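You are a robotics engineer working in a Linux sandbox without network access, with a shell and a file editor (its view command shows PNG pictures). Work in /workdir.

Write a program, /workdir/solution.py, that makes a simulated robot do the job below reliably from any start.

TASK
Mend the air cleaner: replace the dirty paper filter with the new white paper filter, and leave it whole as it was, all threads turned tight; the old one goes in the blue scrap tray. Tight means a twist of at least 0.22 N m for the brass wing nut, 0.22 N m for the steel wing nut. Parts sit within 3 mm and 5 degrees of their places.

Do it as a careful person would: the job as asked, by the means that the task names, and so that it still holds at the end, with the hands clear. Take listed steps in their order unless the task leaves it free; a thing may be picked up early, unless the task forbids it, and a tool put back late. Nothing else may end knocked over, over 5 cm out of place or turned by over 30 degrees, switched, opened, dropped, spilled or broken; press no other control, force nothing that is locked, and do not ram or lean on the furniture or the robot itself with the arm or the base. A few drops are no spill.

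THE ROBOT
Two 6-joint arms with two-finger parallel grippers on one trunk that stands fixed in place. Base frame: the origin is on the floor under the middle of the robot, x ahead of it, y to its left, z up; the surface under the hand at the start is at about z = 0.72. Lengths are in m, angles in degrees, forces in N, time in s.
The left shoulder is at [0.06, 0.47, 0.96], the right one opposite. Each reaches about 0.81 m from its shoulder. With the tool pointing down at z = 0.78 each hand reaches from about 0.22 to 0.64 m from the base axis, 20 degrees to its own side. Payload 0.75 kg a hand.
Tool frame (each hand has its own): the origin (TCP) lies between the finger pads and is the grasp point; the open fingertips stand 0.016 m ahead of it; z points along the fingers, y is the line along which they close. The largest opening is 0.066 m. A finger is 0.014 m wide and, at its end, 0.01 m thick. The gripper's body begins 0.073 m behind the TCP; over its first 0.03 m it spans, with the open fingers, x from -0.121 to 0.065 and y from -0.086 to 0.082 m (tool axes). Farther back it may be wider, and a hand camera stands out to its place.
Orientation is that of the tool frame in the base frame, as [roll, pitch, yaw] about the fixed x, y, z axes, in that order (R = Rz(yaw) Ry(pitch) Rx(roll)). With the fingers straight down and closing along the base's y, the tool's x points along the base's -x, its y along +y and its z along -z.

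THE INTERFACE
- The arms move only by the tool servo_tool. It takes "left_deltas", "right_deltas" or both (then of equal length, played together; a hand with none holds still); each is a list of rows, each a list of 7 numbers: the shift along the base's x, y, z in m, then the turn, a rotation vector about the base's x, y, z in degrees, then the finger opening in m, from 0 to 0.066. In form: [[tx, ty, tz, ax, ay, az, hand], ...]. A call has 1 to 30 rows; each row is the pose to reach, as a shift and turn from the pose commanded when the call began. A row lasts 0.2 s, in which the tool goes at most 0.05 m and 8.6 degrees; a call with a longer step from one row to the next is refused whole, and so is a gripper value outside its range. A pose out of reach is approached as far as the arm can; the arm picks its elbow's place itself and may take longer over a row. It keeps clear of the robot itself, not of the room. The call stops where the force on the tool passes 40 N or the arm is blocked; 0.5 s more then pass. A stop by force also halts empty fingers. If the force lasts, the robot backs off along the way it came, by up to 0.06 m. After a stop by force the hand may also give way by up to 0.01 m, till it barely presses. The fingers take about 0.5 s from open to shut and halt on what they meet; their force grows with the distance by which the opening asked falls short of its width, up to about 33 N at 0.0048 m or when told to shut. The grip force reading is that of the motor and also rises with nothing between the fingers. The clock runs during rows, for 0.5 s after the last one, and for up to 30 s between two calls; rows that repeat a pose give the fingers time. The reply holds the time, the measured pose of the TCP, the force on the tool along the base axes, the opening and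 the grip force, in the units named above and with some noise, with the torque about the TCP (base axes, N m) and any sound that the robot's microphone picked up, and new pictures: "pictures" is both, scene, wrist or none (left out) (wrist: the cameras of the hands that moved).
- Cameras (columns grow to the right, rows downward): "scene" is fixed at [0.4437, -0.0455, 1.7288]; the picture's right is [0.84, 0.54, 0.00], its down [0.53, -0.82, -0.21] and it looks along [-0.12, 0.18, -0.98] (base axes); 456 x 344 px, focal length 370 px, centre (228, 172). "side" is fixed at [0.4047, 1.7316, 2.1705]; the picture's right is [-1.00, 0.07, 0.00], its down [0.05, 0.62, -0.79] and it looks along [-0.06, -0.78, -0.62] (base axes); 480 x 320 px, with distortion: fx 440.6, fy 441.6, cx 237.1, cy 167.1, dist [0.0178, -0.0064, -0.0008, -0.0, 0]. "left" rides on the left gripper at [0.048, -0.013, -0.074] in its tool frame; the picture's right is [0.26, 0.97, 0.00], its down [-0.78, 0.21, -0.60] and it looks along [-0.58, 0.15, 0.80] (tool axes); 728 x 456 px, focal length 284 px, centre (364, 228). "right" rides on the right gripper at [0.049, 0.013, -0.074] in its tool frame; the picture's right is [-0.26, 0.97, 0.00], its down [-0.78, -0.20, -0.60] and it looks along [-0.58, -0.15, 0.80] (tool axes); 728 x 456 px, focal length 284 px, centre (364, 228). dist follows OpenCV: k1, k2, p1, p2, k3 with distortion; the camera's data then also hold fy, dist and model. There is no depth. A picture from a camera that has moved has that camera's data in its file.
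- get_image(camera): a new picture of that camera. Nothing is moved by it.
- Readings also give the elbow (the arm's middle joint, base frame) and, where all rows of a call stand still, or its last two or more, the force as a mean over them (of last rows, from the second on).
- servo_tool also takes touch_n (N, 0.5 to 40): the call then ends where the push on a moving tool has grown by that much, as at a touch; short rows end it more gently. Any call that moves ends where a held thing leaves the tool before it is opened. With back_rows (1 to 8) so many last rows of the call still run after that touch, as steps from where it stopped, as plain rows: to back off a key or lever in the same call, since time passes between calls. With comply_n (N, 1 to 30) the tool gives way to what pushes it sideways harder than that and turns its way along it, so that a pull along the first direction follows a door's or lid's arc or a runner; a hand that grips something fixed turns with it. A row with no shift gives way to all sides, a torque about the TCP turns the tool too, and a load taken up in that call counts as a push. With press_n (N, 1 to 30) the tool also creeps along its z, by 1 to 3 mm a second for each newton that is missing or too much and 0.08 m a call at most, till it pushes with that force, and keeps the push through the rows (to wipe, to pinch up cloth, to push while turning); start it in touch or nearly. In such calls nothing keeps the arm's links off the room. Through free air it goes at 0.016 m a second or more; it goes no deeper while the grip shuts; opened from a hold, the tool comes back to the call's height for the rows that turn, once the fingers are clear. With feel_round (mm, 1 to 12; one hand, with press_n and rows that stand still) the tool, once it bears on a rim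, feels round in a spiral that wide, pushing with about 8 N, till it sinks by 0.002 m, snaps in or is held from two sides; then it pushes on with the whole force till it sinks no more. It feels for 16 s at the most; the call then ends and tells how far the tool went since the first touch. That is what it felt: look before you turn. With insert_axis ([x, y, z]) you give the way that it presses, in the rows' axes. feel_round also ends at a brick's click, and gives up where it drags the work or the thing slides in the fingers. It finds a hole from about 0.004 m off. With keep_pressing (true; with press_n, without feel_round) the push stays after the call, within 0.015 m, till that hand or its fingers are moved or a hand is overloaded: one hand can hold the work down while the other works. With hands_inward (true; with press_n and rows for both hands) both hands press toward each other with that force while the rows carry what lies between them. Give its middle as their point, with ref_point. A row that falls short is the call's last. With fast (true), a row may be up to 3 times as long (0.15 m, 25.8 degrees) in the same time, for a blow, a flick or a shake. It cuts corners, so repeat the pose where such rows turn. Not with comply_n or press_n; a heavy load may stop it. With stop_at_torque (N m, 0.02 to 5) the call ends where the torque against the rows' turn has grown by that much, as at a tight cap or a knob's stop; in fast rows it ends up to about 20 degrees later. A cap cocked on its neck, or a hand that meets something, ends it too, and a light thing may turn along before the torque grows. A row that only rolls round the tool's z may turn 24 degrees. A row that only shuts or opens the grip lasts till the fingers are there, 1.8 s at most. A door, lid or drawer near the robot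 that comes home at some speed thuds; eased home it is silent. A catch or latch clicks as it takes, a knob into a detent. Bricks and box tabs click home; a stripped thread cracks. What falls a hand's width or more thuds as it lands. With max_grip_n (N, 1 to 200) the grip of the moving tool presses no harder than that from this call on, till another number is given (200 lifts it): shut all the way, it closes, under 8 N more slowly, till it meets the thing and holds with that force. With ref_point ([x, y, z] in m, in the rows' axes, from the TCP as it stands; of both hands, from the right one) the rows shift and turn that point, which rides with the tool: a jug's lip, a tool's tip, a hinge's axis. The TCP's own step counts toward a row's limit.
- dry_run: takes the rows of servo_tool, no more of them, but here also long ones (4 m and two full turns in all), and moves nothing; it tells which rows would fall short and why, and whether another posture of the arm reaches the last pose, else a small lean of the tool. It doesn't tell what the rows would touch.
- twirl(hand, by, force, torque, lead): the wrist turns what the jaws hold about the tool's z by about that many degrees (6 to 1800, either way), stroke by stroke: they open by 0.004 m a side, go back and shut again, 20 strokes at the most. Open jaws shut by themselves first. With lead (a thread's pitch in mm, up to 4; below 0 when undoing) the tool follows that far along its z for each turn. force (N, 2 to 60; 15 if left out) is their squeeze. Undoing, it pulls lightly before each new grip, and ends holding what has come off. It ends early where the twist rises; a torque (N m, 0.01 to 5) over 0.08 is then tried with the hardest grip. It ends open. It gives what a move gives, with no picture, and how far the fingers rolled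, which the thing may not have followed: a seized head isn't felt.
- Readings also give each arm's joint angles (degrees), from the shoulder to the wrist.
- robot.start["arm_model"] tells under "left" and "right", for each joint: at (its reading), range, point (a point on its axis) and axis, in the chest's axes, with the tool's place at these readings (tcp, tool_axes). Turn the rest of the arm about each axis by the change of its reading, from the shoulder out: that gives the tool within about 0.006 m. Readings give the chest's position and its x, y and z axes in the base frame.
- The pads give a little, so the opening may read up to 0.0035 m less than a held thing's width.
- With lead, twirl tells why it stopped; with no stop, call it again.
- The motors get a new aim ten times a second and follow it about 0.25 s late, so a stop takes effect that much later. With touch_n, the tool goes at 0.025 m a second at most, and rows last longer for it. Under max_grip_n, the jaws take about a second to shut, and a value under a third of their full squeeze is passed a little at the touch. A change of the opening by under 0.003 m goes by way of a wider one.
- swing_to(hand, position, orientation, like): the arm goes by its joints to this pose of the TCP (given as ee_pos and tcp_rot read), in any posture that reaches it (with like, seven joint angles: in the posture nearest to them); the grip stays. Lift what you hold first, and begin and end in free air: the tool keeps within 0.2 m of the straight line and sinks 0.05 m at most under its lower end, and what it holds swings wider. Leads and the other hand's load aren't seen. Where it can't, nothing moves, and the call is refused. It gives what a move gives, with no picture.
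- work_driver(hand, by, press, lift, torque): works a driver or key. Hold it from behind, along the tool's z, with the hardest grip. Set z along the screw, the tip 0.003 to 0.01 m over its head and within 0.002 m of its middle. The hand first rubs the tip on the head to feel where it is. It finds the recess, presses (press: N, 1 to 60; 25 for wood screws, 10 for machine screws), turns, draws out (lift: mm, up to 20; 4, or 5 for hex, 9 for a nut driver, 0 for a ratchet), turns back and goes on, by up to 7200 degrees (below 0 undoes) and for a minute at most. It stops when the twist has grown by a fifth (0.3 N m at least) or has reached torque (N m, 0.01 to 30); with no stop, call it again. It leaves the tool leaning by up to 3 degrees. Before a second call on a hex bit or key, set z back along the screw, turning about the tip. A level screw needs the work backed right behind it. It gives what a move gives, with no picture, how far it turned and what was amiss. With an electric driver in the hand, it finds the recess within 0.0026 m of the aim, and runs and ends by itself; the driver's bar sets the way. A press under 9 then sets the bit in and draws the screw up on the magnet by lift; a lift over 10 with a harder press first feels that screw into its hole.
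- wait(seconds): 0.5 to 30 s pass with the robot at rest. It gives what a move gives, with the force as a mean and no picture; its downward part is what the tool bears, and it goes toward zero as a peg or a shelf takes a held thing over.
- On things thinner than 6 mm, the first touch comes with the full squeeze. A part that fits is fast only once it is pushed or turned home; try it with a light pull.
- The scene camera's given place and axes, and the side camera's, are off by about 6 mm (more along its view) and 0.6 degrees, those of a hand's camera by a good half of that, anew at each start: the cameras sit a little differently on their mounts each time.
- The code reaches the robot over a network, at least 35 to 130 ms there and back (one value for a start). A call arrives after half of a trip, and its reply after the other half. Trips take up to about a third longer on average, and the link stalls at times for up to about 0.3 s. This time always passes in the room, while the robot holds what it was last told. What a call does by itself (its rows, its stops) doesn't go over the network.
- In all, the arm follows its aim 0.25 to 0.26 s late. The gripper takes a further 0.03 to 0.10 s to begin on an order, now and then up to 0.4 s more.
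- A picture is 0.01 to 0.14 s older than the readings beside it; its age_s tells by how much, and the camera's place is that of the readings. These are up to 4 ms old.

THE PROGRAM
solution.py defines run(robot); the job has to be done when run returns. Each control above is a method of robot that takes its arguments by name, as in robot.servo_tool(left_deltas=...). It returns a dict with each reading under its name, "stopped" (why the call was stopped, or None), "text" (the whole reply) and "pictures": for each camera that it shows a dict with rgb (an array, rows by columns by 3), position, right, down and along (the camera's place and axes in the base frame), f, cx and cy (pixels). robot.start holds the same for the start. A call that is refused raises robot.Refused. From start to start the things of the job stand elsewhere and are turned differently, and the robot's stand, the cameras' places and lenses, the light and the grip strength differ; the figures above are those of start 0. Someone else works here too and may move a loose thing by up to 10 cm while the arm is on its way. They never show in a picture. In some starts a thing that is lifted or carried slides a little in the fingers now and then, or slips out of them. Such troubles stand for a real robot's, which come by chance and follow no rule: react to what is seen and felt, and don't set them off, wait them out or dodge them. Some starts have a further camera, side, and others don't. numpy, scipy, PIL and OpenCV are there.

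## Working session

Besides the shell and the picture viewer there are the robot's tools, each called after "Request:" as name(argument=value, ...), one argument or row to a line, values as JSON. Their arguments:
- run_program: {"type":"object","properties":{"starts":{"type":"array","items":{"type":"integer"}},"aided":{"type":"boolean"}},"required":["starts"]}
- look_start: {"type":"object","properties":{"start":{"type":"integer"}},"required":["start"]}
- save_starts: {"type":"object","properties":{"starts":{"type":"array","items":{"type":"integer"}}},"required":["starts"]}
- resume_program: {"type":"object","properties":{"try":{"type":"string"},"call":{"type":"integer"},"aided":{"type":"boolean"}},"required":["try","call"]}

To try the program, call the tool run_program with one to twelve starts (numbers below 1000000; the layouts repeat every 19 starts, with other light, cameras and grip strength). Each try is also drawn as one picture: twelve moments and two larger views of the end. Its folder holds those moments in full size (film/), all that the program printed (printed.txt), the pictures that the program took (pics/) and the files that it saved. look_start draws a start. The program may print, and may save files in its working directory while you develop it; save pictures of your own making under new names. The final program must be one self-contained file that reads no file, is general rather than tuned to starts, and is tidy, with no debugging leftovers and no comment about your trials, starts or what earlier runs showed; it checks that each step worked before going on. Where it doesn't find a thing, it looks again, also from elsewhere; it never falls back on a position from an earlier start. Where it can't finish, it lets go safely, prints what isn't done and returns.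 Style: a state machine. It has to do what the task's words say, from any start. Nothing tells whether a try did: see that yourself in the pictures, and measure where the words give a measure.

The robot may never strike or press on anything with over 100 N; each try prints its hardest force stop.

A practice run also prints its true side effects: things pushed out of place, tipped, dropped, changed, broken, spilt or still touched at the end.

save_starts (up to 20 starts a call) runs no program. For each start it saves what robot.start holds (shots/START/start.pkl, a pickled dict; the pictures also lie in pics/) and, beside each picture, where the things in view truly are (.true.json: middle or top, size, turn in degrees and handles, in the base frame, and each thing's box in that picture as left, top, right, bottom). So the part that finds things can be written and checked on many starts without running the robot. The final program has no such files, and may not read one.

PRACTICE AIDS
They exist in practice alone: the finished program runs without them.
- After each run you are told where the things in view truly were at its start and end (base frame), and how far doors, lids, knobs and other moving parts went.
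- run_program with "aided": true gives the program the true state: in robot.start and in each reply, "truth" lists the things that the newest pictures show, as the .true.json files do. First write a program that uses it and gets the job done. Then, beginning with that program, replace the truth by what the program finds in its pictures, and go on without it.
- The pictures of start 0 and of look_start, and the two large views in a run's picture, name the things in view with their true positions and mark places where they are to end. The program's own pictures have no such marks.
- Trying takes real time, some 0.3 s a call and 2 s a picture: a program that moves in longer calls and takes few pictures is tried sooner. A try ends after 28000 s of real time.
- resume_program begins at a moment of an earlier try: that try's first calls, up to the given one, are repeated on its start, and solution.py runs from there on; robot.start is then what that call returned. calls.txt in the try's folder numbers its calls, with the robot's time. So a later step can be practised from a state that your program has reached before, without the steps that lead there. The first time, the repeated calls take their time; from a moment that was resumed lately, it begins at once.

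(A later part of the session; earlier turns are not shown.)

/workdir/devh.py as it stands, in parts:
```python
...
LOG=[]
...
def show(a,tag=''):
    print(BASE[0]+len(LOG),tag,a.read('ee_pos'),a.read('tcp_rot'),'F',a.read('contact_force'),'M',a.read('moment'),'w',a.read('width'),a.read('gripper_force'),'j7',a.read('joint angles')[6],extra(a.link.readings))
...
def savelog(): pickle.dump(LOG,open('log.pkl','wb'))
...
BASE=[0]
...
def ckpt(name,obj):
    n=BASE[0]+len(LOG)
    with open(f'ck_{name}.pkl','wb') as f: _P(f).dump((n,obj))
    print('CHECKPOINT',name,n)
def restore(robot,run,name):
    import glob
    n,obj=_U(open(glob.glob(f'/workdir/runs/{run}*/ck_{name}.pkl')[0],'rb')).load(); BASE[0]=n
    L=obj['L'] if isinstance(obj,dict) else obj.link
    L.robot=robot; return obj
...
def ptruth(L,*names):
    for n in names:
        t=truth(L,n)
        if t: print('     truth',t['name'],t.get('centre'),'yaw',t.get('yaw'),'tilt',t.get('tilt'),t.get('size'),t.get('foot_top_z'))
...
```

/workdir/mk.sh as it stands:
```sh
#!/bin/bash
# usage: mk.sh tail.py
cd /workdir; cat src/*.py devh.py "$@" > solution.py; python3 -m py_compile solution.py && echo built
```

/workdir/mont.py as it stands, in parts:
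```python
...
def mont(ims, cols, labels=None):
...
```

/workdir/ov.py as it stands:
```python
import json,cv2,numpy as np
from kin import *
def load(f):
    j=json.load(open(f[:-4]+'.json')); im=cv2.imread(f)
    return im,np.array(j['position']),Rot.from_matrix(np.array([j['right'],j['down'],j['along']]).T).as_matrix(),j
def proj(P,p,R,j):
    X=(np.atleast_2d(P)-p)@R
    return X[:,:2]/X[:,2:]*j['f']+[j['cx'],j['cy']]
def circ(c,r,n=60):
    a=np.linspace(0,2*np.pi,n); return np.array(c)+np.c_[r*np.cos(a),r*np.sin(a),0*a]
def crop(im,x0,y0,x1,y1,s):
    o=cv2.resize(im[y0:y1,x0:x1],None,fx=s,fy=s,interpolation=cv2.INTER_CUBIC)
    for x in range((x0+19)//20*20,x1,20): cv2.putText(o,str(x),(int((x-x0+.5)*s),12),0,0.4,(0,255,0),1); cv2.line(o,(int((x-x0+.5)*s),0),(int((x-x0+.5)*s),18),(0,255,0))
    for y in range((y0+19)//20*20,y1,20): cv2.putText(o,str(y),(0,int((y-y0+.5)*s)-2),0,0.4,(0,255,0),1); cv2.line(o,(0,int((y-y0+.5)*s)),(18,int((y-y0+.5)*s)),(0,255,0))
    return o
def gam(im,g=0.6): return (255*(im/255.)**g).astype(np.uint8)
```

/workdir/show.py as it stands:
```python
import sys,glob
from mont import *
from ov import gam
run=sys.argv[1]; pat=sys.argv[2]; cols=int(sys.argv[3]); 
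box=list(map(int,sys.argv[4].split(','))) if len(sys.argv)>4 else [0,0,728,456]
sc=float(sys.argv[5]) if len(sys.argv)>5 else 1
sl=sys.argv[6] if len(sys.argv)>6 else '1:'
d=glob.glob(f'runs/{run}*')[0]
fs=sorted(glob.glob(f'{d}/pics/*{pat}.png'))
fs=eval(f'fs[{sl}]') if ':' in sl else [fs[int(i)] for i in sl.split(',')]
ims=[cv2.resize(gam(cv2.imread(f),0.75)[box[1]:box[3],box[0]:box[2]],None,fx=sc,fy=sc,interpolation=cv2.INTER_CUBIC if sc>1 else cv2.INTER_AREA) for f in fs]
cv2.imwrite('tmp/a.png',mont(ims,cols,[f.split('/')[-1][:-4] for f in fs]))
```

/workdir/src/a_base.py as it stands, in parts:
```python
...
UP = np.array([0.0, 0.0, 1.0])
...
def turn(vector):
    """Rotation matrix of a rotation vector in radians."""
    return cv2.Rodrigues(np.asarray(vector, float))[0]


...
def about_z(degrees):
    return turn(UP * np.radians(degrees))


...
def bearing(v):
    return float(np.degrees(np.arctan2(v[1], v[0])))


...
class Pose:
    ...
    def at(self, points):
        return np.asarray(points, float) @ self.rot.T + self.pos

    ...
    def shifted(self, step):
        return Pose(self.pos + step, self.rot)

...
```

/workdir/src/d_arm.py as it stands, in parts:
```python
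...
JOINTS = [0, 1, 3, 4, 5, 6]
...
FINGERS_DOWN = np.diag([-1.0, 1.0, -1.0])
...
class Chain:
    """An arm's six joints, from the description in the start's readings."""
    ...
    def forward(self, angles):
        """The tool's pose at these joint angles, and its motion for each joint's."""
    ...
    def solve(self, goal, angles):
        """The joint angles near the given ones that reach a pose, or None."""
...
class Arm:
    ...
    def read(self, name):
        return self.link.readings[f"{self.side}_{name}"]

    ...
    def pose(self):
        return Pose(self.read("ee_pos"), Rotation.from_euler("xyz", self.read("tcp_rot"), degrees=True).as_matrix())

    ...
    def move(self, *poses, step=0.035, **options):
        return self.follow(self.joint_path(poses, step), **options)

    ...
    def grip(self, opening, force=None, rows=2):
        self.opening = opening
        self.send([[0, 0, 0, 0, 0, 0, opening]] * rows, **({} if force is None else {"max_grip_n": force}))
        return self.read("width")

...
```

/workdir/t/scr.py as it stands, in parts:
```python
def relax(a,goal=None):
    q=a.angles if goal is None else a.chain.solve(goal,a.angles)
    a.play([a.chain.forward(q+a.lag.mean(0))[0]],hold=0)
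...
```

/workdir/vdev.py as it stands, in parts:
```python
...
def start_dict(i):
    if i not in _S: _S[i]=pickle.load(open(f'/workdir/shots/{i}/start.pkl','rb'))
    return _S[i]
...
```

Request:
run_program(
  starts=[9,4,5],
  aided=true,
)

```text
start 9: the program ran to its end; ended at 61 s after 44 calls; force stops 0; side effects: none; picture: runs/022_start9/film.png
truly, at the start (base frame, m): white paper filter middle [0.396, 0.347, 0.75], turned 94.0 degrees; air cleaner cover middle [0.405, 0.15, 0.837], turned -90.0 degrees; steel wing nut middle [0.405, 0.15, 0.897], turned -90.0 degrees; scrap top [0.4, -0.05, 0.724], turned -90.0 degrees; blue scrap tray middle [0.4, -0.05, 0.735], turned -90.0 degrees; air cleaner base middle [0.405, 0.15, 0.81], turned -90.0 degrees; torch middle [0.645, -0.18, 0.742], turned -90.0 degrees
truly, at the end (base frame, m): white paper filter middle [0.396, 0.347, 0.75], turned 94.0 degrees; air cleaner cover middle [0.405, 0.15, 0.837], turned -90.0 degrees; steel wing nut middle [0.405, 0.15, 0.897], turned -90.0 degrees; scrap top [0.4, -0.05, 0.724], turned -90.0 degrees; air cleaner base middle [0.405, 0.15, 0.81], turned -90.0 degrees; blue scrap tray middle [0.4, -0.05, 0.735], turned -90.0 degrees; torch middle [0.645, -0.18, 0.742], turned -90.0 degrees
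begin 1797849700.1154127
back 1.5 rows 1
  lag [ 0.024 -1.454 -0.043  0.159 -0.029 -0.155] 5.0
  lag [ 0.013 -1.395 -0.24   0.279  0.505 -0.1  ] 6.4
  lag [ 0.007 -1.407 -0.189  0.164  0.142 -0.019] 8.0
  lag [-0.01  -1.316 -0.314  0.33   0.255 -0.143] 9.3
  lag [-0.001 -1.338 -0.359  0.257  0.469 -0.035] 10.7
  lag [-0.013 -1.346 -0.338  0.063  0.138 -0.108] 12.1
  lag [ 0.08  -1.332 -0.32   0.321  0.343 -0.072] 13.5
back 1.5 rows 3
  lag [-0.013 -1.391 -0.185  0.181  0.078 -0.048] 15.3
  lag [-0.053 -1.342 -0.367  0.338 -0.048 -0.192] 17.1
  lag [-0.083 -1.302 -0.369  0.289  0.368 -0.192] 18.9
  lag [ 0.01  -1.257 -0.384  0.276  0.282  0.112] 20.7
  lag [-0.018 -1.348 -0.256  0.109  0.473 -0.154] 22.5
  lag [-0.017 -1.289 -0.332  0.044  0.171  0.146] 24.2
  lag [-0.005 -1.316 -0.197  0.29  -0.116 -0.195] 26.0
back 3.0 rows 2
  lag [-0.014 -1.244 -0.314  0.1    0.609  0.012] 27.6
  lag [-0.023 -1.248 -0.304  0.311  0.389 -0.051] 29.2
  lag [-0.076 -1.292 -0.271  0.166  0.398 -0.145] 30.8
  lag [-0.065 -1.242 -0.395  0.116  0.278  0.008] 32.4
  lag [-0.072 -1.252 -0.448 -0.036  0.336  0.017] 33.9
  lag [-0.041 -1.26  -0.472  0.086  0.431  0.073] 35.5
  lag [ 0.015 -1.237 -0.448 -0.037  0.14   0.041] 37.1
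back 1.0 rows 1
  lag [ 0.024 -1.219 -0.454  0.179  0.036 -0.077] 38.5
  lag [-0.043 -1.28  -0.314  0.249  0.417 -0.031] 39.9
  lag [-0.035 -1.196 -0.428  0.155  0.327 -0.048] 41.2
  lag [ 0.019 -1.188 -0.265 -0.013  0.106  0.101] 42.6
  lag [ 0.021 -1.19  -0.243  0.205  0.275  0.083] 44.0
  lag [ 0.025 -1.22  -0.232  0.415  0.378  0.065] 45.4
  lag [ 0.008 -1.232 -0.189  0.183  0.057 -0.074] 46.8
wait
  lag [ 0.008 -1.204 -0.234  0.183  0.074 -0.073]
  lag [-0.    -1.19  -0.257  0.183  0.083 -0.082]
shoulder only
   1.5 [-0.001  0.38   0.015  0.002 -0.095 -0.002] [ 0.   0.  -3.2]
   2.0 [-0.03   0.714  0.208  0.004 -0.221 -0.034] [-0.4  0.7 -6.9]
   2.5 [-0.008  1.183  0.399  0.007 -0.382 -0.015] [ -1.1   1.1 -11.7]
   3.0 [-0.003  1.562  0.54   0.01  -0.502 -0.012] [ -1.6   1.5 -15.5]
   3.5 [-0.022  2.16   0.442  0.011 -0.402 -0.031] [ -1.8   1.9 -19.9]
   0 [-0.044  1.363  0.464 -0.097 -0.427 -0.023] [ -0.9   1.8 -13.5]
   -1.5 [ 0.006 -0.441  0.579 -0.104 -0.538  0.029] [-0.3  0.7  0.7]
   -3 [-0.02  -1.985  0.438 -0.007 -0.452 -0.024] [ 0.5 -0.2 14.1]
   0 [ 0.052 -0.992  0.603 -0.003 -0.512  0.046] [-0.7  0.1  5.1]
   3 [ 0.044  1.899  0.651  0.018 -0.553  0.132] [ -2.4   1.7 -18.8]
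end 1797849792.4393203 92.32390809059143 60.6

start 4: the program ran to its end; ended at 59 s after 44 calls; force stops 0; side effects: none; picture: runs/022_start4/film.png
truly, at the start (base frame, m): white paper filter middle [0.35, 0.269, 0.75], turned -111.0 degrees; air cleaner cover middle [0.355, 0.05, 0.837], turned -90.0 degrees; steel wing nut middle [0.355, 0.05, 0.897], turned -90.0 degrees; scrap top [0.35, -0.15, 0.724], turned -90.0 degrees; air cleaner base middle [0.355, 0.05, 0.81], turned -90.0 degrees; blue scrap tray middle [0.35, -0.15, 0.735], turned -90.0 degrees
truly, at the end (base frame, m): white paper filter middle [0.35, 0.269, 0.75], turned -111.0 degrees; air cleaner cover middle [0.355, 0.05, 0.837], turned -90.0 degrees; steel wing nut middle [0.355, 0.05, 0.897], turned -90.0 degrees; scrap top [0.35, -0.15, 0.724], turned -90.0 degrees; air cleaner base middle [0.355, 0.05, 0.81], turned -90.0 degrees; blue scrap tray middle [0.35, -0.15, 0.735], turned -90.0 degrees
begin 1797849699.875817
back 1.5 rows 1
  lag [-0.011 -0.855 -0.784  0.061  0.213  0.046] 4.8
  lag [-0.021 -0.835 -0.579  0.281  0.086 -0.018] 6.1
  lag [-0.048 -0.869 -0.488  0.373  0.202 -0.118] 7.5
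  lag [ 0.119 -0.859 -0.322  0.234  0.106  0.121] 8.8
  lag [ 0.128 -0.898 -0.26   0.055  0.229  0.156] 10.2
  lag [ 0.114 -0.853 -0.308  0.067  0.114  0.229] 11.5
  lag [ 0.165 -0.843 -0.325  0.117  0.258  0.18 ] 12.9
back 1.5 rows 3
  lag [ 0.069 -0.852 -0.314  0.186  0.368 -0.054] 14.6
  lag [ 0.102 -0.88  -0.407  0.033  0.326  0.161] 16.4
  lag [ 0.096 -0.923 -0.373  0.188  0.394  0.125] 18.1
  lag [-0.007 -0.923 -0.433 -0.034  0.096  0.094] 19.9
  lag [ 0.047 -0.831 -0.584  0.218  0.481  0.092] 21.6
  lag [ 0.037 -0.837 -0.653  0.047  0.342  0.012] 23.4
  lag [-0.031 -0.936 -0.478  0.192  0.084 -0.083] 25.2
back 3.0 rows 2
  lag [-0.024 -0.883 -0.547  0.102  0.383 -0.092] 26.7
  lag [-0.032 -0.807 -0.706  0.211  0.75  -0.015] 28.3
  lag [-0.013 -0.887 -0.612  0.379  0.633 -0.028] 29.9
  lag [ 0.042 -0.891 -0.608  0.223  0.34  -0.004] 31.4
  lag [ 0.107 -0.855 -0.634  0.384  0.224 -0.003] 33.0
  lag [ 0.095 -0.907 -0.314  0.091 -0.277  0.002] 34.5
  lag [ 0.088 -0.877 -0.351  0.384  0.38   0.215] 36.1
back 1.0 rows 1
  lag [ 0.104 -0.903 -0.354 -0.022  0.116  0.17 ] 37.4
  lag [ 0.048 -0.909 -0.327  0.046 -0.04   0.017] 38.8
  lag [ 0.073 -0.85  -0.515 -0.048  0.568  0.029] 40.1
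  lag [ 0.038 -0.928 -0.429 -0.01   0.21   0.13 ] 41.5
  lag [ 0.05  -0.873 -0.502  0.208  0.322 -0.077] 42.8
  lag [ 0.039 -0.876 -0.52   0.107  0.224  0.072] 44.2
  lag [ 0.036 -0.881 -0.485 -0.021  0.101  0.121] 45.5
wait
  lag [ 0.027 -0.91  -0.398 -0.021  0.043  0.111]
  lag [ 0.018 -0.913 -0.355 -0.021  0.002  0.101]
shoulder only
   1.5 [ 0.033  1.067 -0.21   0.002  0.142  0.034] [-0.3 -0.1 -7.7]
   2.0 [ 0.002  1.533 -0.16   0.004 -0.273 -0.004] [  0.5  -0.5 -11.8]
   2.5 [ 0.015  2.136 -0.149  0.006 -0.188  0.01 ] [ -0.2   0.  -16.8]
   3.0 [-0.007  2.663 -0.207  0.006  0.044 -0.007] [ -0.8   0.8 -20.8]
   3.5 [ 0.035  3.088 -0.347  0.117  0.057  0.105] [ -1.1   0.1 -23.6]
   0 [ 0.018  1.723 -0.269  0.108 -0.054 -0.012] [ -0.1  -0.6 -12.8]
   -1.5 [-0.004  0.4   -0.313  0.207  0.113 -0.057] [ 0.2 -1.1 -1.7]
   -3 [-0.017 -1.24  -0.472  0.203  0.312 -0.064] [ 0.9 -1.6 12.6]
   0 [-0.101 -0.557 -0.533  0.204  0.191 -0.051] [ 1.7 -1.4  7.3]
   3 [-0.119  2.023 -0.181  0.101 -0.138 -0.248] [  0.4   0.5 -15.7]
end 1797849789.1365447 89.26072812080383 58.9

start 5: the program ran to its end; ended at 63 s after 44 calls; force stops 0; side effects: none; picture: runs/022_start5/film.png
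truly, at the start (base frame, m): white paper filter middle [0.347, 0.319, 0.75], turned 40.0 degrees; air cleaner cover middle [0.355, 0.15, 0.837], turned -90.0 degrees; steel wing nut middle [0.355, 0.15, 0.897], turned -90.0 degrees; scrap top [0.35, -0.05, 0.724], turned -90.0 degrees; blue scrap tray middle [0.35, -0.05, 0.735], turned -90.0 degrees; air cleaner base middle [0.355, 0.15, 0.81], turned -90.0 degrees
truly, at the end (base frame, m): white paper filter middle [0.347, 0.319, 0.75], turned 40.0 degrees; air cleaner cover middle [0.355, 0.15, 0.837], turned -90.0 degrees; steel wing nut middle [0.355, 0.15, 0.897], turned -90.0 degrees; scrap top [0.35, -0.05, 0.724], turned -90.0 degrees; air cleaner base middle [0.355, 0.15, 0.81], turned -90.0 degrees; blue scrap tray middle [0.35, -0.05, 0.735], turned -90.0 degrees; torch middle [0.595, -0.18, 0.742], turned -90.0 degrees
begin 1797849699.9085338
back 1.5 rows 1
  lag [ 0.013 -1.335 -0.137  0.268  0.245 -0.07 ] 5.2
  lag [-0.019 -1.324 -0.217  0.282  0.213 -0.003] 6.6
  lag [-0.037 -1.268 -0.292  0.374  0.405 -0.092] 8.0
  lag [-0.037 -1.304 -0.275  0.025  0.104  0.034] 9.4
  lag [-0.03  -1.293 -0.291  0.055  0.456  0.114] 10.9
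  lag [ 0.002 -1.274 -0.414  0.275  0.442 -0.025] 12.3
  lag [-0.067 -1.293 -0.346  0.012  0.229 -0.009] 13.8
back 1.5 rows 3
  lag [-0.054 -1.246 -0.403  0.08   0.15   0.064] 15.6
  lag [-0.065 -1.208 -0.446  0.24   0.195 -0.051] 17.4
  lag [-0.032 -1.252 -0.331  0.085  0.181  0.041] 19.3
  lag [-0.104 -1.28  -0.288  0.384  0.306 -0.207] 21.1
  lag [-0.075 -1.259 -0.242  0.114  0.168  0.109] 23.0
  lag [-0.085 -1.23  -0.27   0.151  0.05   0.072] 24.8
  lag [-0.054 -1.218 -0.295  0.193  0.281  0.01 ] 26.6
back 3.0 rows 2
  lag [-0.005 -1.212 -0.252  0.314 -0.088  0.078] 28.3
  lag [ 0.001 -1.194 -0.28   0.108 -0.19   0.041] 29.9
  lag [ 0.013 -1.167 -0.357  0.173  0.258  0.065] 31.5
  lag [-0.046 -1.15  -0.328  0.015  0.02  -0.026] 33.2
  lag [ 0.004 -1.198 -0.274  0.074  0.207  0.087] 34.8
  lag [ 0.017 -1.155 -0.342  0.195  0.395  0.126] 36.4
  lag [-0.022 -1.155 -0.356  0.279  0.265  0.045] 38.1
back 1.0 rows 1
  lag [-0.028 -1.205 -0.316  0.184  0.382  0.001] 39.5
  lag [-0.02  -1.123 -0.527  0.253  0.873  0.021] 40.9
  lag [-0.025 -1.134 -0.511  0.054  0.348 -0.086] 42.4
  lag [-0.001 -1.142 -0.483 -0.01  -0.022  0.103] 43.8
  lag [-0.02  -1.166 -0.363  0.103  0.272  0.094] 45.2
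  lag [-0.03  -1.115 -0.444  0.314  0.286  0.06 ] 46.7
  lag [-0.026 -1.183 -0.348  0.083  0.165  0.145] 48.1
wait
  lag [-0.026 -1.161 -0.405  0.082  0.2    0.047]
  lag [-0.017 -1.148 -0.427  0.082  0.209  0.056]
shoulder only
   1.5 [-0.01   0.268 -0.06   0.001  0.092 -0.009] [-0.1  0.2 -1.9]
   2.0 [-0.03   0.605  0.187  0.002 -0.092 -0.032] [-0.6  0.9 -5.9]
   2.5 [ 0.002  1.115  0.13   0.004 -0.046  0.   ] [-1.   0.9 -9.8]
   3.0 [-0.017  1.657  0.183  0.005 -0.139 -0.021] [ -1.2   1.3 -14.5]
   3.5 [-0.037  2.13   0.189  0.006 -0.119 -0.04 ] [ -1.5   1.8 -18.4]
   0 [ 0.036  1.206  0.101 -0.102 -0.006 -0.035] [ -1.    1.  -10.4]
   -1.5 [ 0.095 -0.309  0.026 -0.105 -0.018  0.024] [-0.2 -0.4  2.4]
   -3 [ 0.115 -1.896  0.054 -0.11   0.142  0.047] [-0.2 -0.6 15.3]
   0 [ 0.08  -1.326  0.098 -0.003  0.028 -0.019] [-0.3 -0.6 10.4]
   3 [ 0.024  1.865  0.123 -0.101  0.013 -0.047] [ -1.5   1.6 -15.9]
end 1797849793.2517104 93.343177318573 62.6
```

```bash
cd /workdir; cat > tmp/x.py <<'EOF'
from vdev import *
exec(open('src/d_arm.py').read())
for i in (9,4,5):
    s=start_dict(i); c=Chain(s,'left'); p=np.array([0.40,0.15,0.93]); az=bearing(p-c.shoulder)
    G=Pose(p,about_z(az)@FINGERS_DOWN)
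    q=c.solve(G,np.radians(s['left_joint angles'])[JOINTS]); q=c.solve(Pose(p,G.rot),np.radians([40,20,90,0,70,0])) if q is None else q
    J=c.forward(q)[1]; print(np.degrees(q))
    L=np.array([[float(x) for x in l.split('[')[1].split(']')[0].split()] for l in open(f'runs/022_start{i}/printed.txt') if 'lag' in l])
    E=np.radians(L)@J.T; E[:,:3]=E[:,:3]@about_z(az)*1000; E[:,3:]=np.degrees(E[:,3:]@about_z(az))
    print(np.round(E[:,:2].T,1)); print(E[1:28].std(0))
EOF
PYTHONPATH=. python3 tmp/x.py; sed -n 1,12p runs/022_start9/calls.txt | cut -c1-400
```

```text
1 1.5 s swing_to
2 2.9 s servo_tool
3 3.6 s servo_tool
4 5.0 s servo_tool
5 6.4 s servo_tool
6 8.0 s servo_tool
7 9.3 s servo_tool
8 10.7 s servo_tool
9 12.1 s servo_tool
10 13.5 s servo_tool
11 15.3 s servo_tool
12 17.1 s servo_toolTraceback (most recent call last):
  File "/workdir/tmp/x.py", line 1, in <module>
    from vdev import *
  File "/workdir/vdev.py", line 2, in <module>
    from mont import *
  File "/workdir/mont.py", line 1, in <module>
    import cv2, numpy as np, sys
ModuleNotFoundError: No module named 'cv2'
```

```bash
cd /workdir; echo $PYTHONPATH; cp tmp/x.py x.py; python3 x.py
```

```text
[43.2586 24.2705 81.0529 -0.0008 74.7221 -0.0541]
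[[ 1.1  0.1  1.2  1.3  0.8  1.9  1.1  1.4  2.7  1.2  1.5  0.3  1.7  2.1  0.1  0.8  0.6  1.6  1.7  1.5  2.3  2.7  0.7  1.6  1.5  0.8  0.5  1.4  1.5  1.6]
 [-0.7 -1.  -0.6 -1.  -0.9 -0.1 -1.7 -0.5 -0.7 -0.3 -1.  -0.2 -0.  -0.9 -0.2 -0.9  0.1  0.1  0.7  0.   0.  -0.8 -0.5 -0.2 -0.1 -0.9 -1.6 -0.7 -0.7 -0.6]]
[0.6842 0.5391 0.5337 0.1147 0.186  0.0825]
[43.2672 24.2209 81.1264  0.0047 74.7027 -0.0389]
[[ 3.5  3.   2.1  1.6  0.9  1.5  1.1  0.7  1.3  0.9  2.3  1.6  2.4  2.5  1.8  1.2  1.2  2.2  2.8  3.   0.8  1.8  2.2  1.   1.8  1.8  2.2  2.5  2.3  2.2]
 [-0.1 -0.8 -0.9 -1.8 -1.2 -1.2 -1.7 -1.2 -0.9 -1.4  0.2 -1.1 -0.5 -0.4 -0.1 -0.4 -1.2 -1.1 -2.2 -1.1 -2.  -0.8 -0.5 -0.4 -0.3 -1.1 -0.7 -0.2 -0.1 -0.1]]
[0.6561 0.5654 0.5717 0.1279 0.1878 0.0687]
[43.2516 24.2746 81.0169 -0.0029 74.7524 -0.0436]
[[ 0.5  1.   0.7  1.7  0.5  1.1  1.6  2.1  2.1  1.6  1.   1.2  1.8  1.1  2.2  2.6  1.4  2.1  1.2  0.9  1.4  0.8  0.1  1.9  3.   1.4  1.7  1.7  1.9  1.9]
 [-1.  -0.8 -1.   0.2  0.1 -0.9  0.5  0.2 -0.3 -0.  -0.4  0.2  0.2 -0.2 -1.  -0.4 -0.7  0.3 -0.3 -0.8 -0.8 -0.4 -0.7  0.   0.  -0.2 -0.8 -0.1 -0.1 -0.1]]
[0.6368 0.4386 0.3967 0.1097 0.1807 0.061 ]
```

```bash
cd /workdir; cat > t/t10.py <<'EOF'
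def hp(a,point,lean,twist,outside=True):
    point=np.array(point,float)
    return Pose(point,about_z(bearing(point-a.chain.shoulder)+twist)@turn([0,-np.radians(lean),0])@about_z(180*outside)@FINGERS_DOWN)
def run(robot):
    D=restore(robot,'021','sleeveup'); L,a,cam,S=D['L'],D['a'],D['cam'],D['S']; t0=time.time(); V=[]
    def look(tag):
        v=cam.look(); V.append((tag,len(LOG)+BASE[0],a.read('width'),L.readings.get('truth'))); print('look',tag,a.read('joint angles')); pickle.dump(V,open('V.pkl','wb'))
    def view(p,lean,twist,outside,back,tag):
        P=hp(a,p,lean,twist,outside); a.move(P.shifted(-P.axis*back),hold=2); look(tag)
    c=S.at([0,0,0.19])
    a.move(a.pose.shifted(UP*0.02))
    spot=hp(a,[0.40,-0.05,0.724+0.045+0.0075],25,-20)
    a.move(hp(a,[0.39,0.0,0.97],25,-20),spot.shifted(UP*0.07),spot.shifted(UP*0.02)); a.move(spot.shifted(-UP*0.008),step=0.006,learn=False); show(a,'down'); relax(a)
    a.grip(0.066); a.move(spot.shifted(UP*0.07),step=0.02); look('old in tray'); ptruth(L,'dirty','tray')
    a.move(hp(a,[0.39,0.0,0.95],20,-20))
    view(c,20,-20,True,0.02,'bare'); view(c,0,0,False,0.02,'bare'); view(c,0,70,False,-0.01,'bare'); view(S.at([0,0,0.13]),40,0,False,0.07,'bare')
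    ckpt('bare',D)
    a.move(hp(a,[0.38,0.2,0.95],0,0,False),hp(a,[0.396,0.347,0.95],0,0,False))
    view([0.396,0.347,0.83],0,0,False,0.0,'new'); view([0.396,0.347,0.83],25,0,False,0.0,'new'); view([0.396,0.347,0.86],0,80,False,0.0,'new')
    view([0.396,0.347,0.88],20,-20,True,0.0,'new'); view([0.396,0.347,0.81],20,-20,True,0.0,'new')
    a.move(a.pose.shifted(UP*0.08))
    view([0.455,0.476,0.88],10,-20,True,0.0,'cover'); view([0.455,0.476,0.85],10,-20,True,0.0,'cover')
    view([0.455,0.476,0.86],0,60,False,0.0,'cover'); view([0.455,0.476,0.86],30,0,False,0.04,'cover')
    a.move(hp(a,[0.5,0.33,0.9],0,0,False)); look('nuts')
    for p,n in (([0.544,0.382],'brass'),([0.534,0.298],'steel')):
        for z,lean,tw in ((0.82,0,0),(0.765,0,0),(0.755,0,40),(0.765,0,-50)):
            view([*p,z],lean,tw,False,0,n)
        a.move(a.pose.shifted(UP*0.08))
    a.move(a.pose.shifted(UP*0.05))
    ckpt('end',D); ptruth(L,'white','cover','brass','steel')
    print('real',time.time()-t0,'sim',L.readings['time_s']); savelog()
EOF
./mk.sh t/scr.py t/t10.py
```

```text
built
```

Request:
resume_program(
  try="021_start9",
  call=132,
  aided=true,
)

```text
start 9: the program crashed; ended at 365 s after 76 calls; force stops 0; side effects: none; picture: runs/023_start9/film.png
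truly, at the start (base frame, m): white paper filter middle [0.396, 0.347, 0.75], turned 94.0 degrees; air cleaner cover middle [0.405, 0.15, 0.837], turned -90.0 degrees; steel wing nut middle [0.405, 0.15, 0.897], turned -90.0 degrees; scrap top [0.4, -0.05, 0.724], turned -90.0 degrees; blue scrap tray middle [0.4, -0.05, 0.735], turned -90.0 degrees; air cleaner base middle [0.405, 0.15, 0.81], turned -90.0 degrees; torch middle [0.645, -0.18, 0.742], turned -90.0 degrees
truly, at the end (base frame, m): white paper filter middle [0.396, 0.347, 0.75], turned 94.0 degrees; yellow foam sleeve middle [0.392, 0.077, 0.762], turned 0.0 degrees; brass wing nut middle [0.544, 0.382, 0.729], turned 158.0 degrees; air cleaner cover middle [0.455, 0.476, 0.771], turned -89.0 degrees; steel wing nut middle [0.534, 0.298, 0.729], turned -23.0 degrees; dirty paper filter middle [0.392, 0.078, 0.76], turned -1.0 degrees; scrap top [0.4, -0.052, 0.724], turned -90.0 degrees; air cleaner base middle [0.407, 0.15, 0.81], turned -91.0 degrees; blue scrap tray middle [0.4, -0.052, 0.735], turned -90.0 degrees; torch middle [0.645, -0.18, 0.742], turned -90.0 degrees
65 9.0 j7 153.3 left hand out of reach, approached as far as the arm can: row 1 (row 1: the arm would meet the other arm; short by 0.006 m and 0.0 degrees)
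look old in tray [48.8, 23.7, 0.0, 78.2, 10.6, 57.5, 153.3]
     truth dirty paper filter [0.392, 0.078, 0.76] yaw -1.0 tilt 90 [0.058, 0.058, 0.06] [0.719, 0.801]
     truth blue scrap tray [0.4, -0.052, 0.735] yaw -90.0 tilt 0 [0.13, 0.11, 0.03] [0.72, 0.75]
look bare [36.4, 23.7, 0.0, 75.3, 9.2, 60.1, 150.8]
look bare [37.8, 21.4, 0.0, 87.8, 9.3, 73.8, -12.7]
look bare [44.5, 18.3, 0.0, 102.8, -0.6, 53.3, 67.8]
look bare [38.0, 10.6, 0.0, 102.1, 32.6, 38.8, -27.0]
CHECKPOINT bare 150
look new [5.7, -6.4, 0.0, 126.9, -6.7, 64.8, -12.7]
look new [-4.5, -20.5, 0.0, 153.4, 29.9, 61.9, -35.8]
look new [12.3, -22.8, 0.0, 160.2, -64.4, 81.8, -155.0]
look new [4.9, 18.6, 0.0, 134.1, -53.8, 112.1, -175.1]
look new [-7.5, 13.2, 0.0, 140.3, -53.3, 101.3, -156.9]
look cover [26.7, -12.4, 0.0, 156.3, -47.9, 104.6, -148.6]
look cover [29.8, 4.5, 0.0, 155.2, -52.3, 104.9, -150.4]
look cover [28.8, -1.3, 0.0, 153.0, -53.7, 104.1, -175.4]
look cover [29.0, -0.9, 0.0, 153.0, -53.5, 104.0, -175.4]
look nuts [34.3, -0.9, 0.0, 155.4, -51.8, 104.2, -174.7]
look brass [30.7, 6.5, 0.0, 152.5, -43.5, 106.6, -142.5]
look brass [22.5, -19.4, 0.0, 107.7, 41.8, 99.5, -77.1]
look brass [15.3, 2.7, 0.0, 71.0, 175.2, 53.6, -120.9]
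look brass [14.8, 2.7, 0.0, 72.4, 175.2, 52.7, -122.3]
look steel [-5.2, 18.8, 0.0, 57.4, 106.4, 51.8, -9.3]
look steel [15.1, 69.2, 0.0, 16.3, 84.3, 122.7, 67.9]
look steel [15.6, 60.3, 0.0, 34.8, 77.3, 125.5, 55.1]
Traceback (most recent call last):
  File "solution.py", line 667, in run
    view([*p,z],lean,tw,False,0,n)
    ~~~~^^^^^^^^^^^^^^^^^^^^^^^^^^
  File "solution.py", line 649, in view
    P=hp(a,p,lean,twist,outside); a.move(P.shifted(-P.axis*back),hold=2); look(tag)
                                  ~~~~~~^^^^^^^^^^^^^^^^^^^^^^^^^^^^^^^^
  File "solution.py", line 466, in move
    return self.follow(self.joint_path(poses, step), **options)
                       ~~~~~~~~~~~~~~~^^^^^^^^^^^^^
  File "solution.py", line 457, in joint_path
    raise Trouble(f"the {self.side} arm cannot reach {np.round(pose.pos, 3)}")
<run_path>.Trouble: the left arm cannot reach [0.534 0.298 0.765]
```

```bash
cd /workdir; head -5 runs/023_start9/printed.txt | cut -c1-600; python3 show.py 023 left 3 130,0,650,400 1.0 -18:-9
```

```text
136 down [0.3929, 0.0431, 0.9655] [179.7, -23.0, -71.3] F [1.3, 0.5, 3.4] M [0.17, 0.24, -0.04] w 0.0565 9.0 j7 153.3 left hand out of reach, approached as far as the arm can: row 1 (row 1: the arm would meet the other arm; short by 0.006 m and 0.0 degrees)
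look old in tray [48.8, 23.7, 0.0, 78.2, 10.6, 57.5, 153.3]
     truth dirty paper filter [0.392, 0.078, 0.76] yaw -1.0 tilt 90 [0.058, 0.058, 0.06] [0.719, 0.801]
     truth blue scrap tray [0.4, -0.052, 0.735] yaw -90.0 tilt 0 [0.13, 0.11, 0.03] [0.72, 0.75]
look bare [36.4, 23.7, 0.0, 75.3, 9.2, 60.1, 150.8]
```

View /workdir/tmp/a.png

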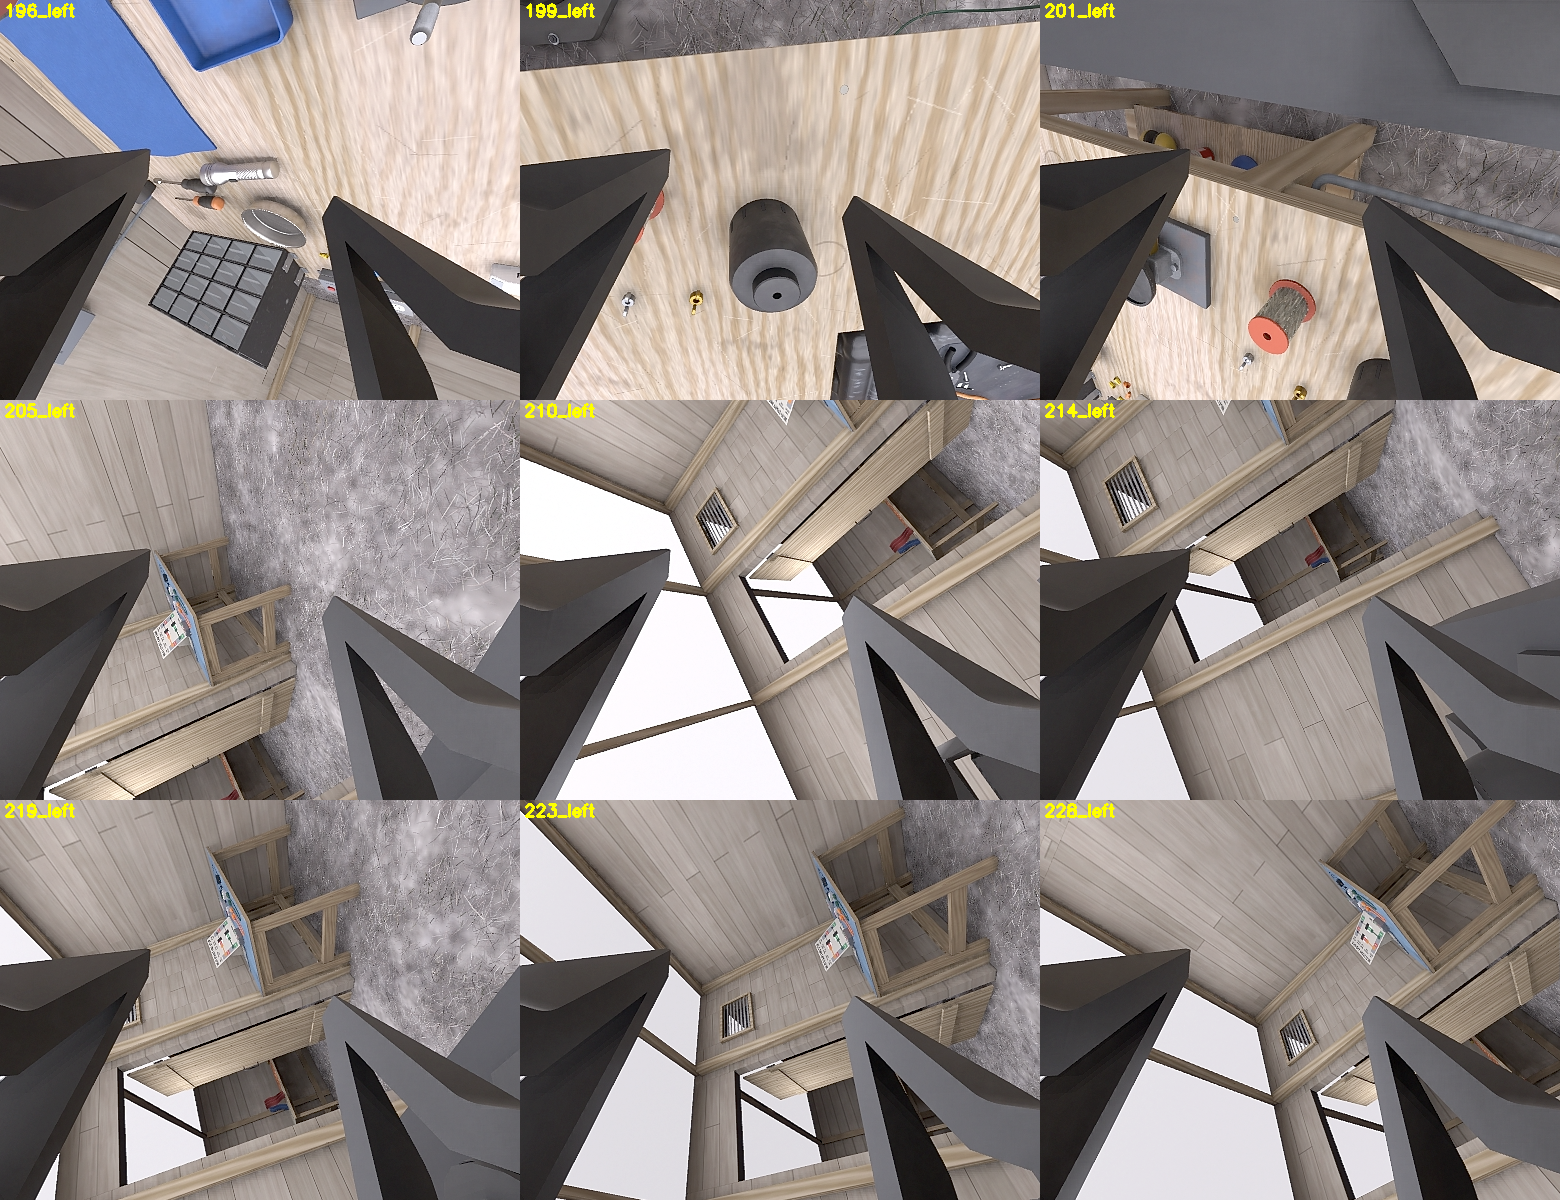

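```bash
cd /workdir; ls runs/015_start9/pics runs/017_start9/pics runs/019_start9/pics runs/023_start9/pics| grep -v json | tr '\n' ' '; python3 show.py 019 left 4 200,40,560,400 1.1 -16:
```

```text
runs/015_start9/pics: 014_left.png 019_left.png 026_left.png 029_left.png 034_left.png 041_left.png 052_left.png 054_left.png 056_left.png  runs/017_start9/pics: 065_left.png 068_left.png 073_left.png 079_left.png 081_left.png 083_left.png 087_left.png 089_left.png 092_left.png 097_left.png 100_left.png 102_left.png 104_left.png 106_left.png 109_left.png 111_left.png  runs/019_start9/pics: 134_left.png 136_left.png 138_left.png 140_left.png 146_left.png 148_left.png 150_left.png 154_left.png 156_left.png 159_left.png 161_left.png 163_left.png  runs/023_start9/pics: 176_left.png 184_left.png 188_left.png 191_left.png 193_left.png 196_left.png 199_left.png 201_left.png 205_left.png 210_left.png 214_left.png 219_left.png 223_left.png 228_left.png 231_left.png 234_left.png 237_left.png 242_left.png 245_left.png 248_left.png 252_left.png 256_left.png 258_left.png 
```

View /workdir/tmp/a.png

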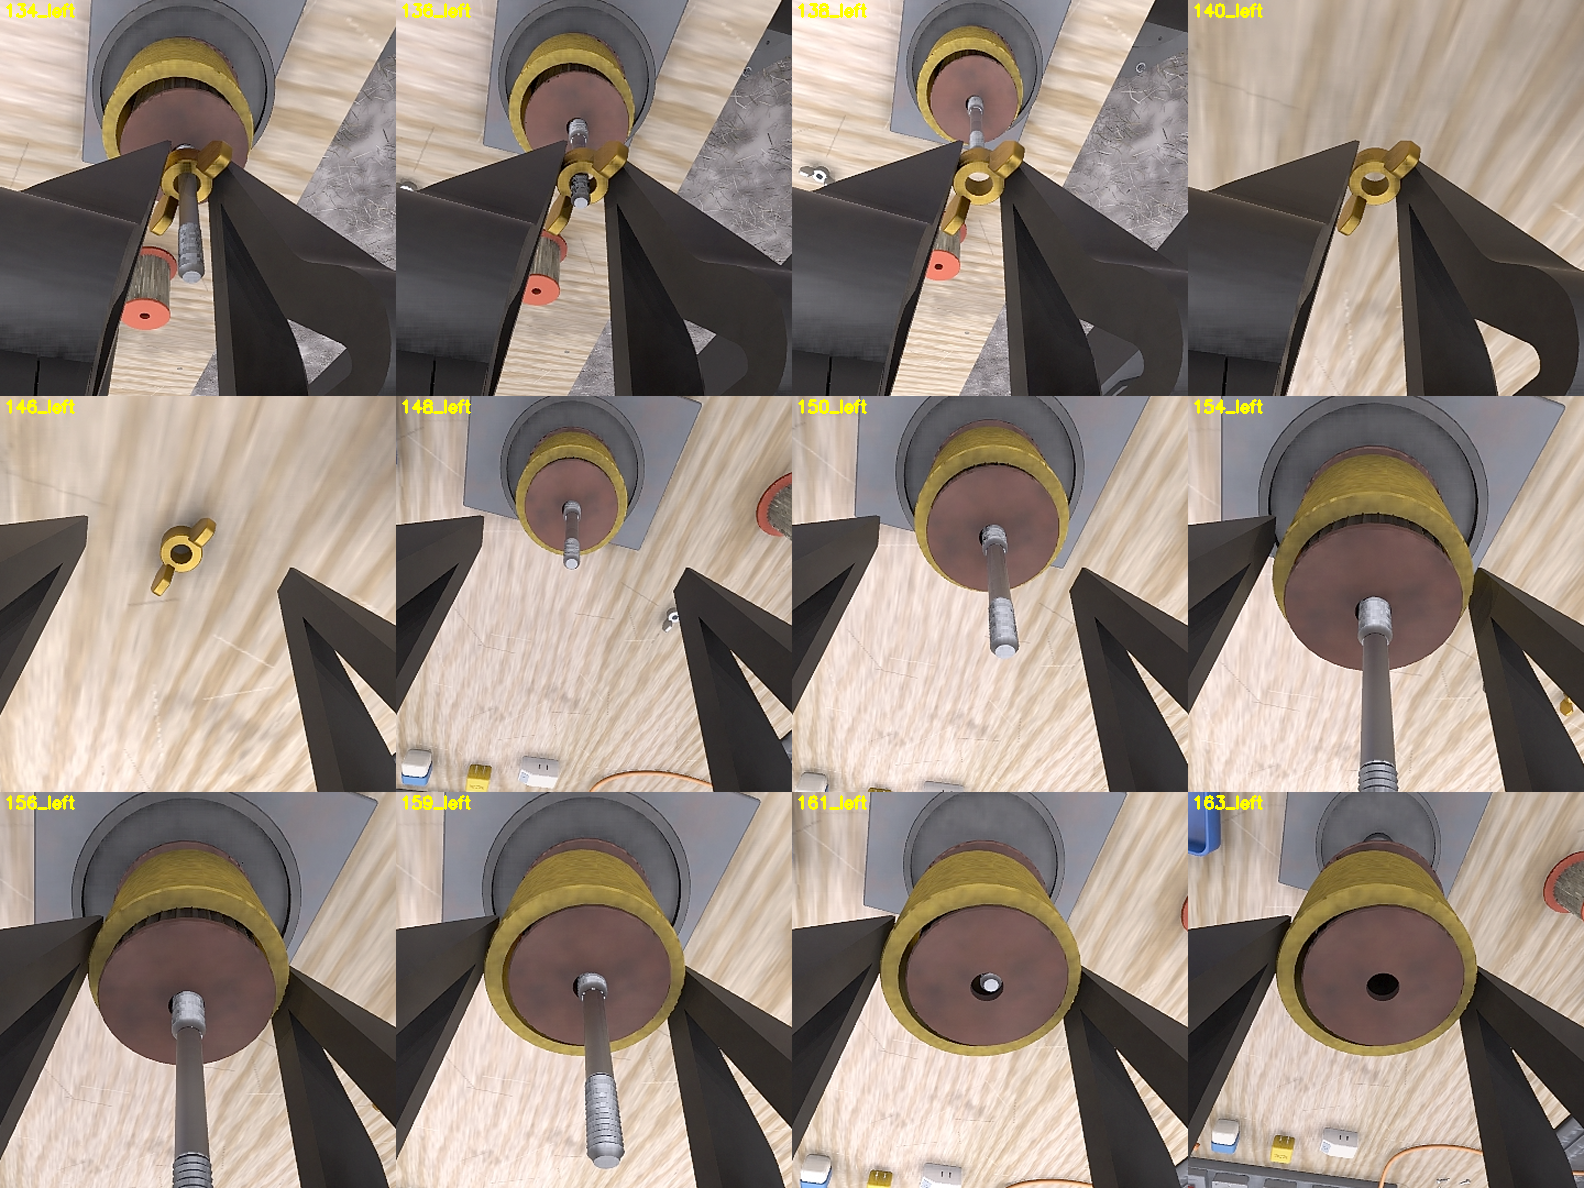

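```bash
cd /workdir; cat > x.py <<'EOF'
from vdev import *
fs=['019_start9/pics/140','019_start9/pics/146','019_start9/pics/138','017_start9/pics/065','017_start9/pics/068','017_start9/pics/073','017_start9/pics/079','017_start9/pics/081','017_start9/pics/106','017_start9/pics/111','015_start9/pics/014','015_start9/pics/019']
ims=[cv2.resize(gam(cv2.imread(f'runs/{f}_left.png'),0.75)[130:290,300:450],None,fx=2.7,fy=2.7,interpolation=cv2.INTER_CUBIC) for f in fs]
cv2.imwrite('tmp/a.png',mont(ims,4,[f[:3]+f[-4:] for f in fs]))
EOF
python3 x.py
```

```text
(no output)
```

View /workdir/tmp/a.png

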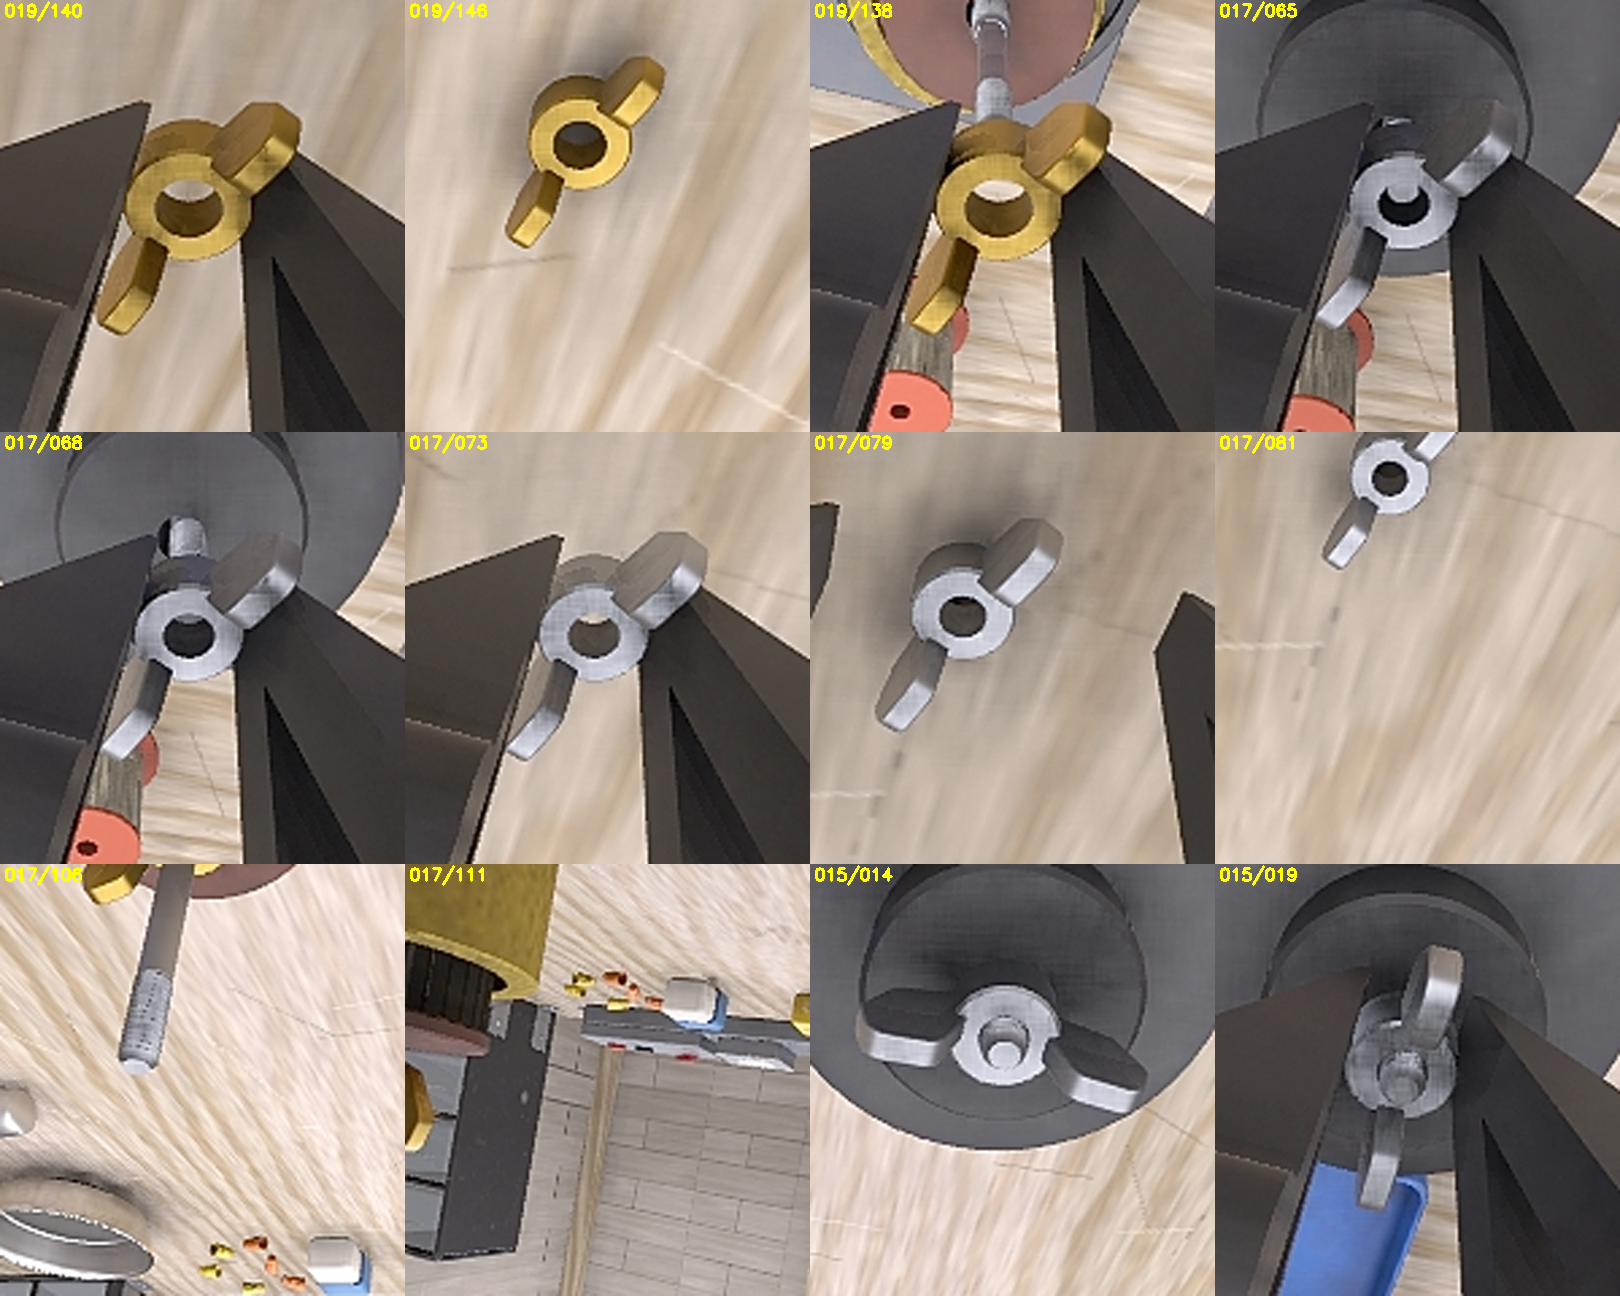

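```bash
cd /workdir; python3 show.py 023 left 3 100,0,640,456 1.0 0:6
```

```text
(no output)
```

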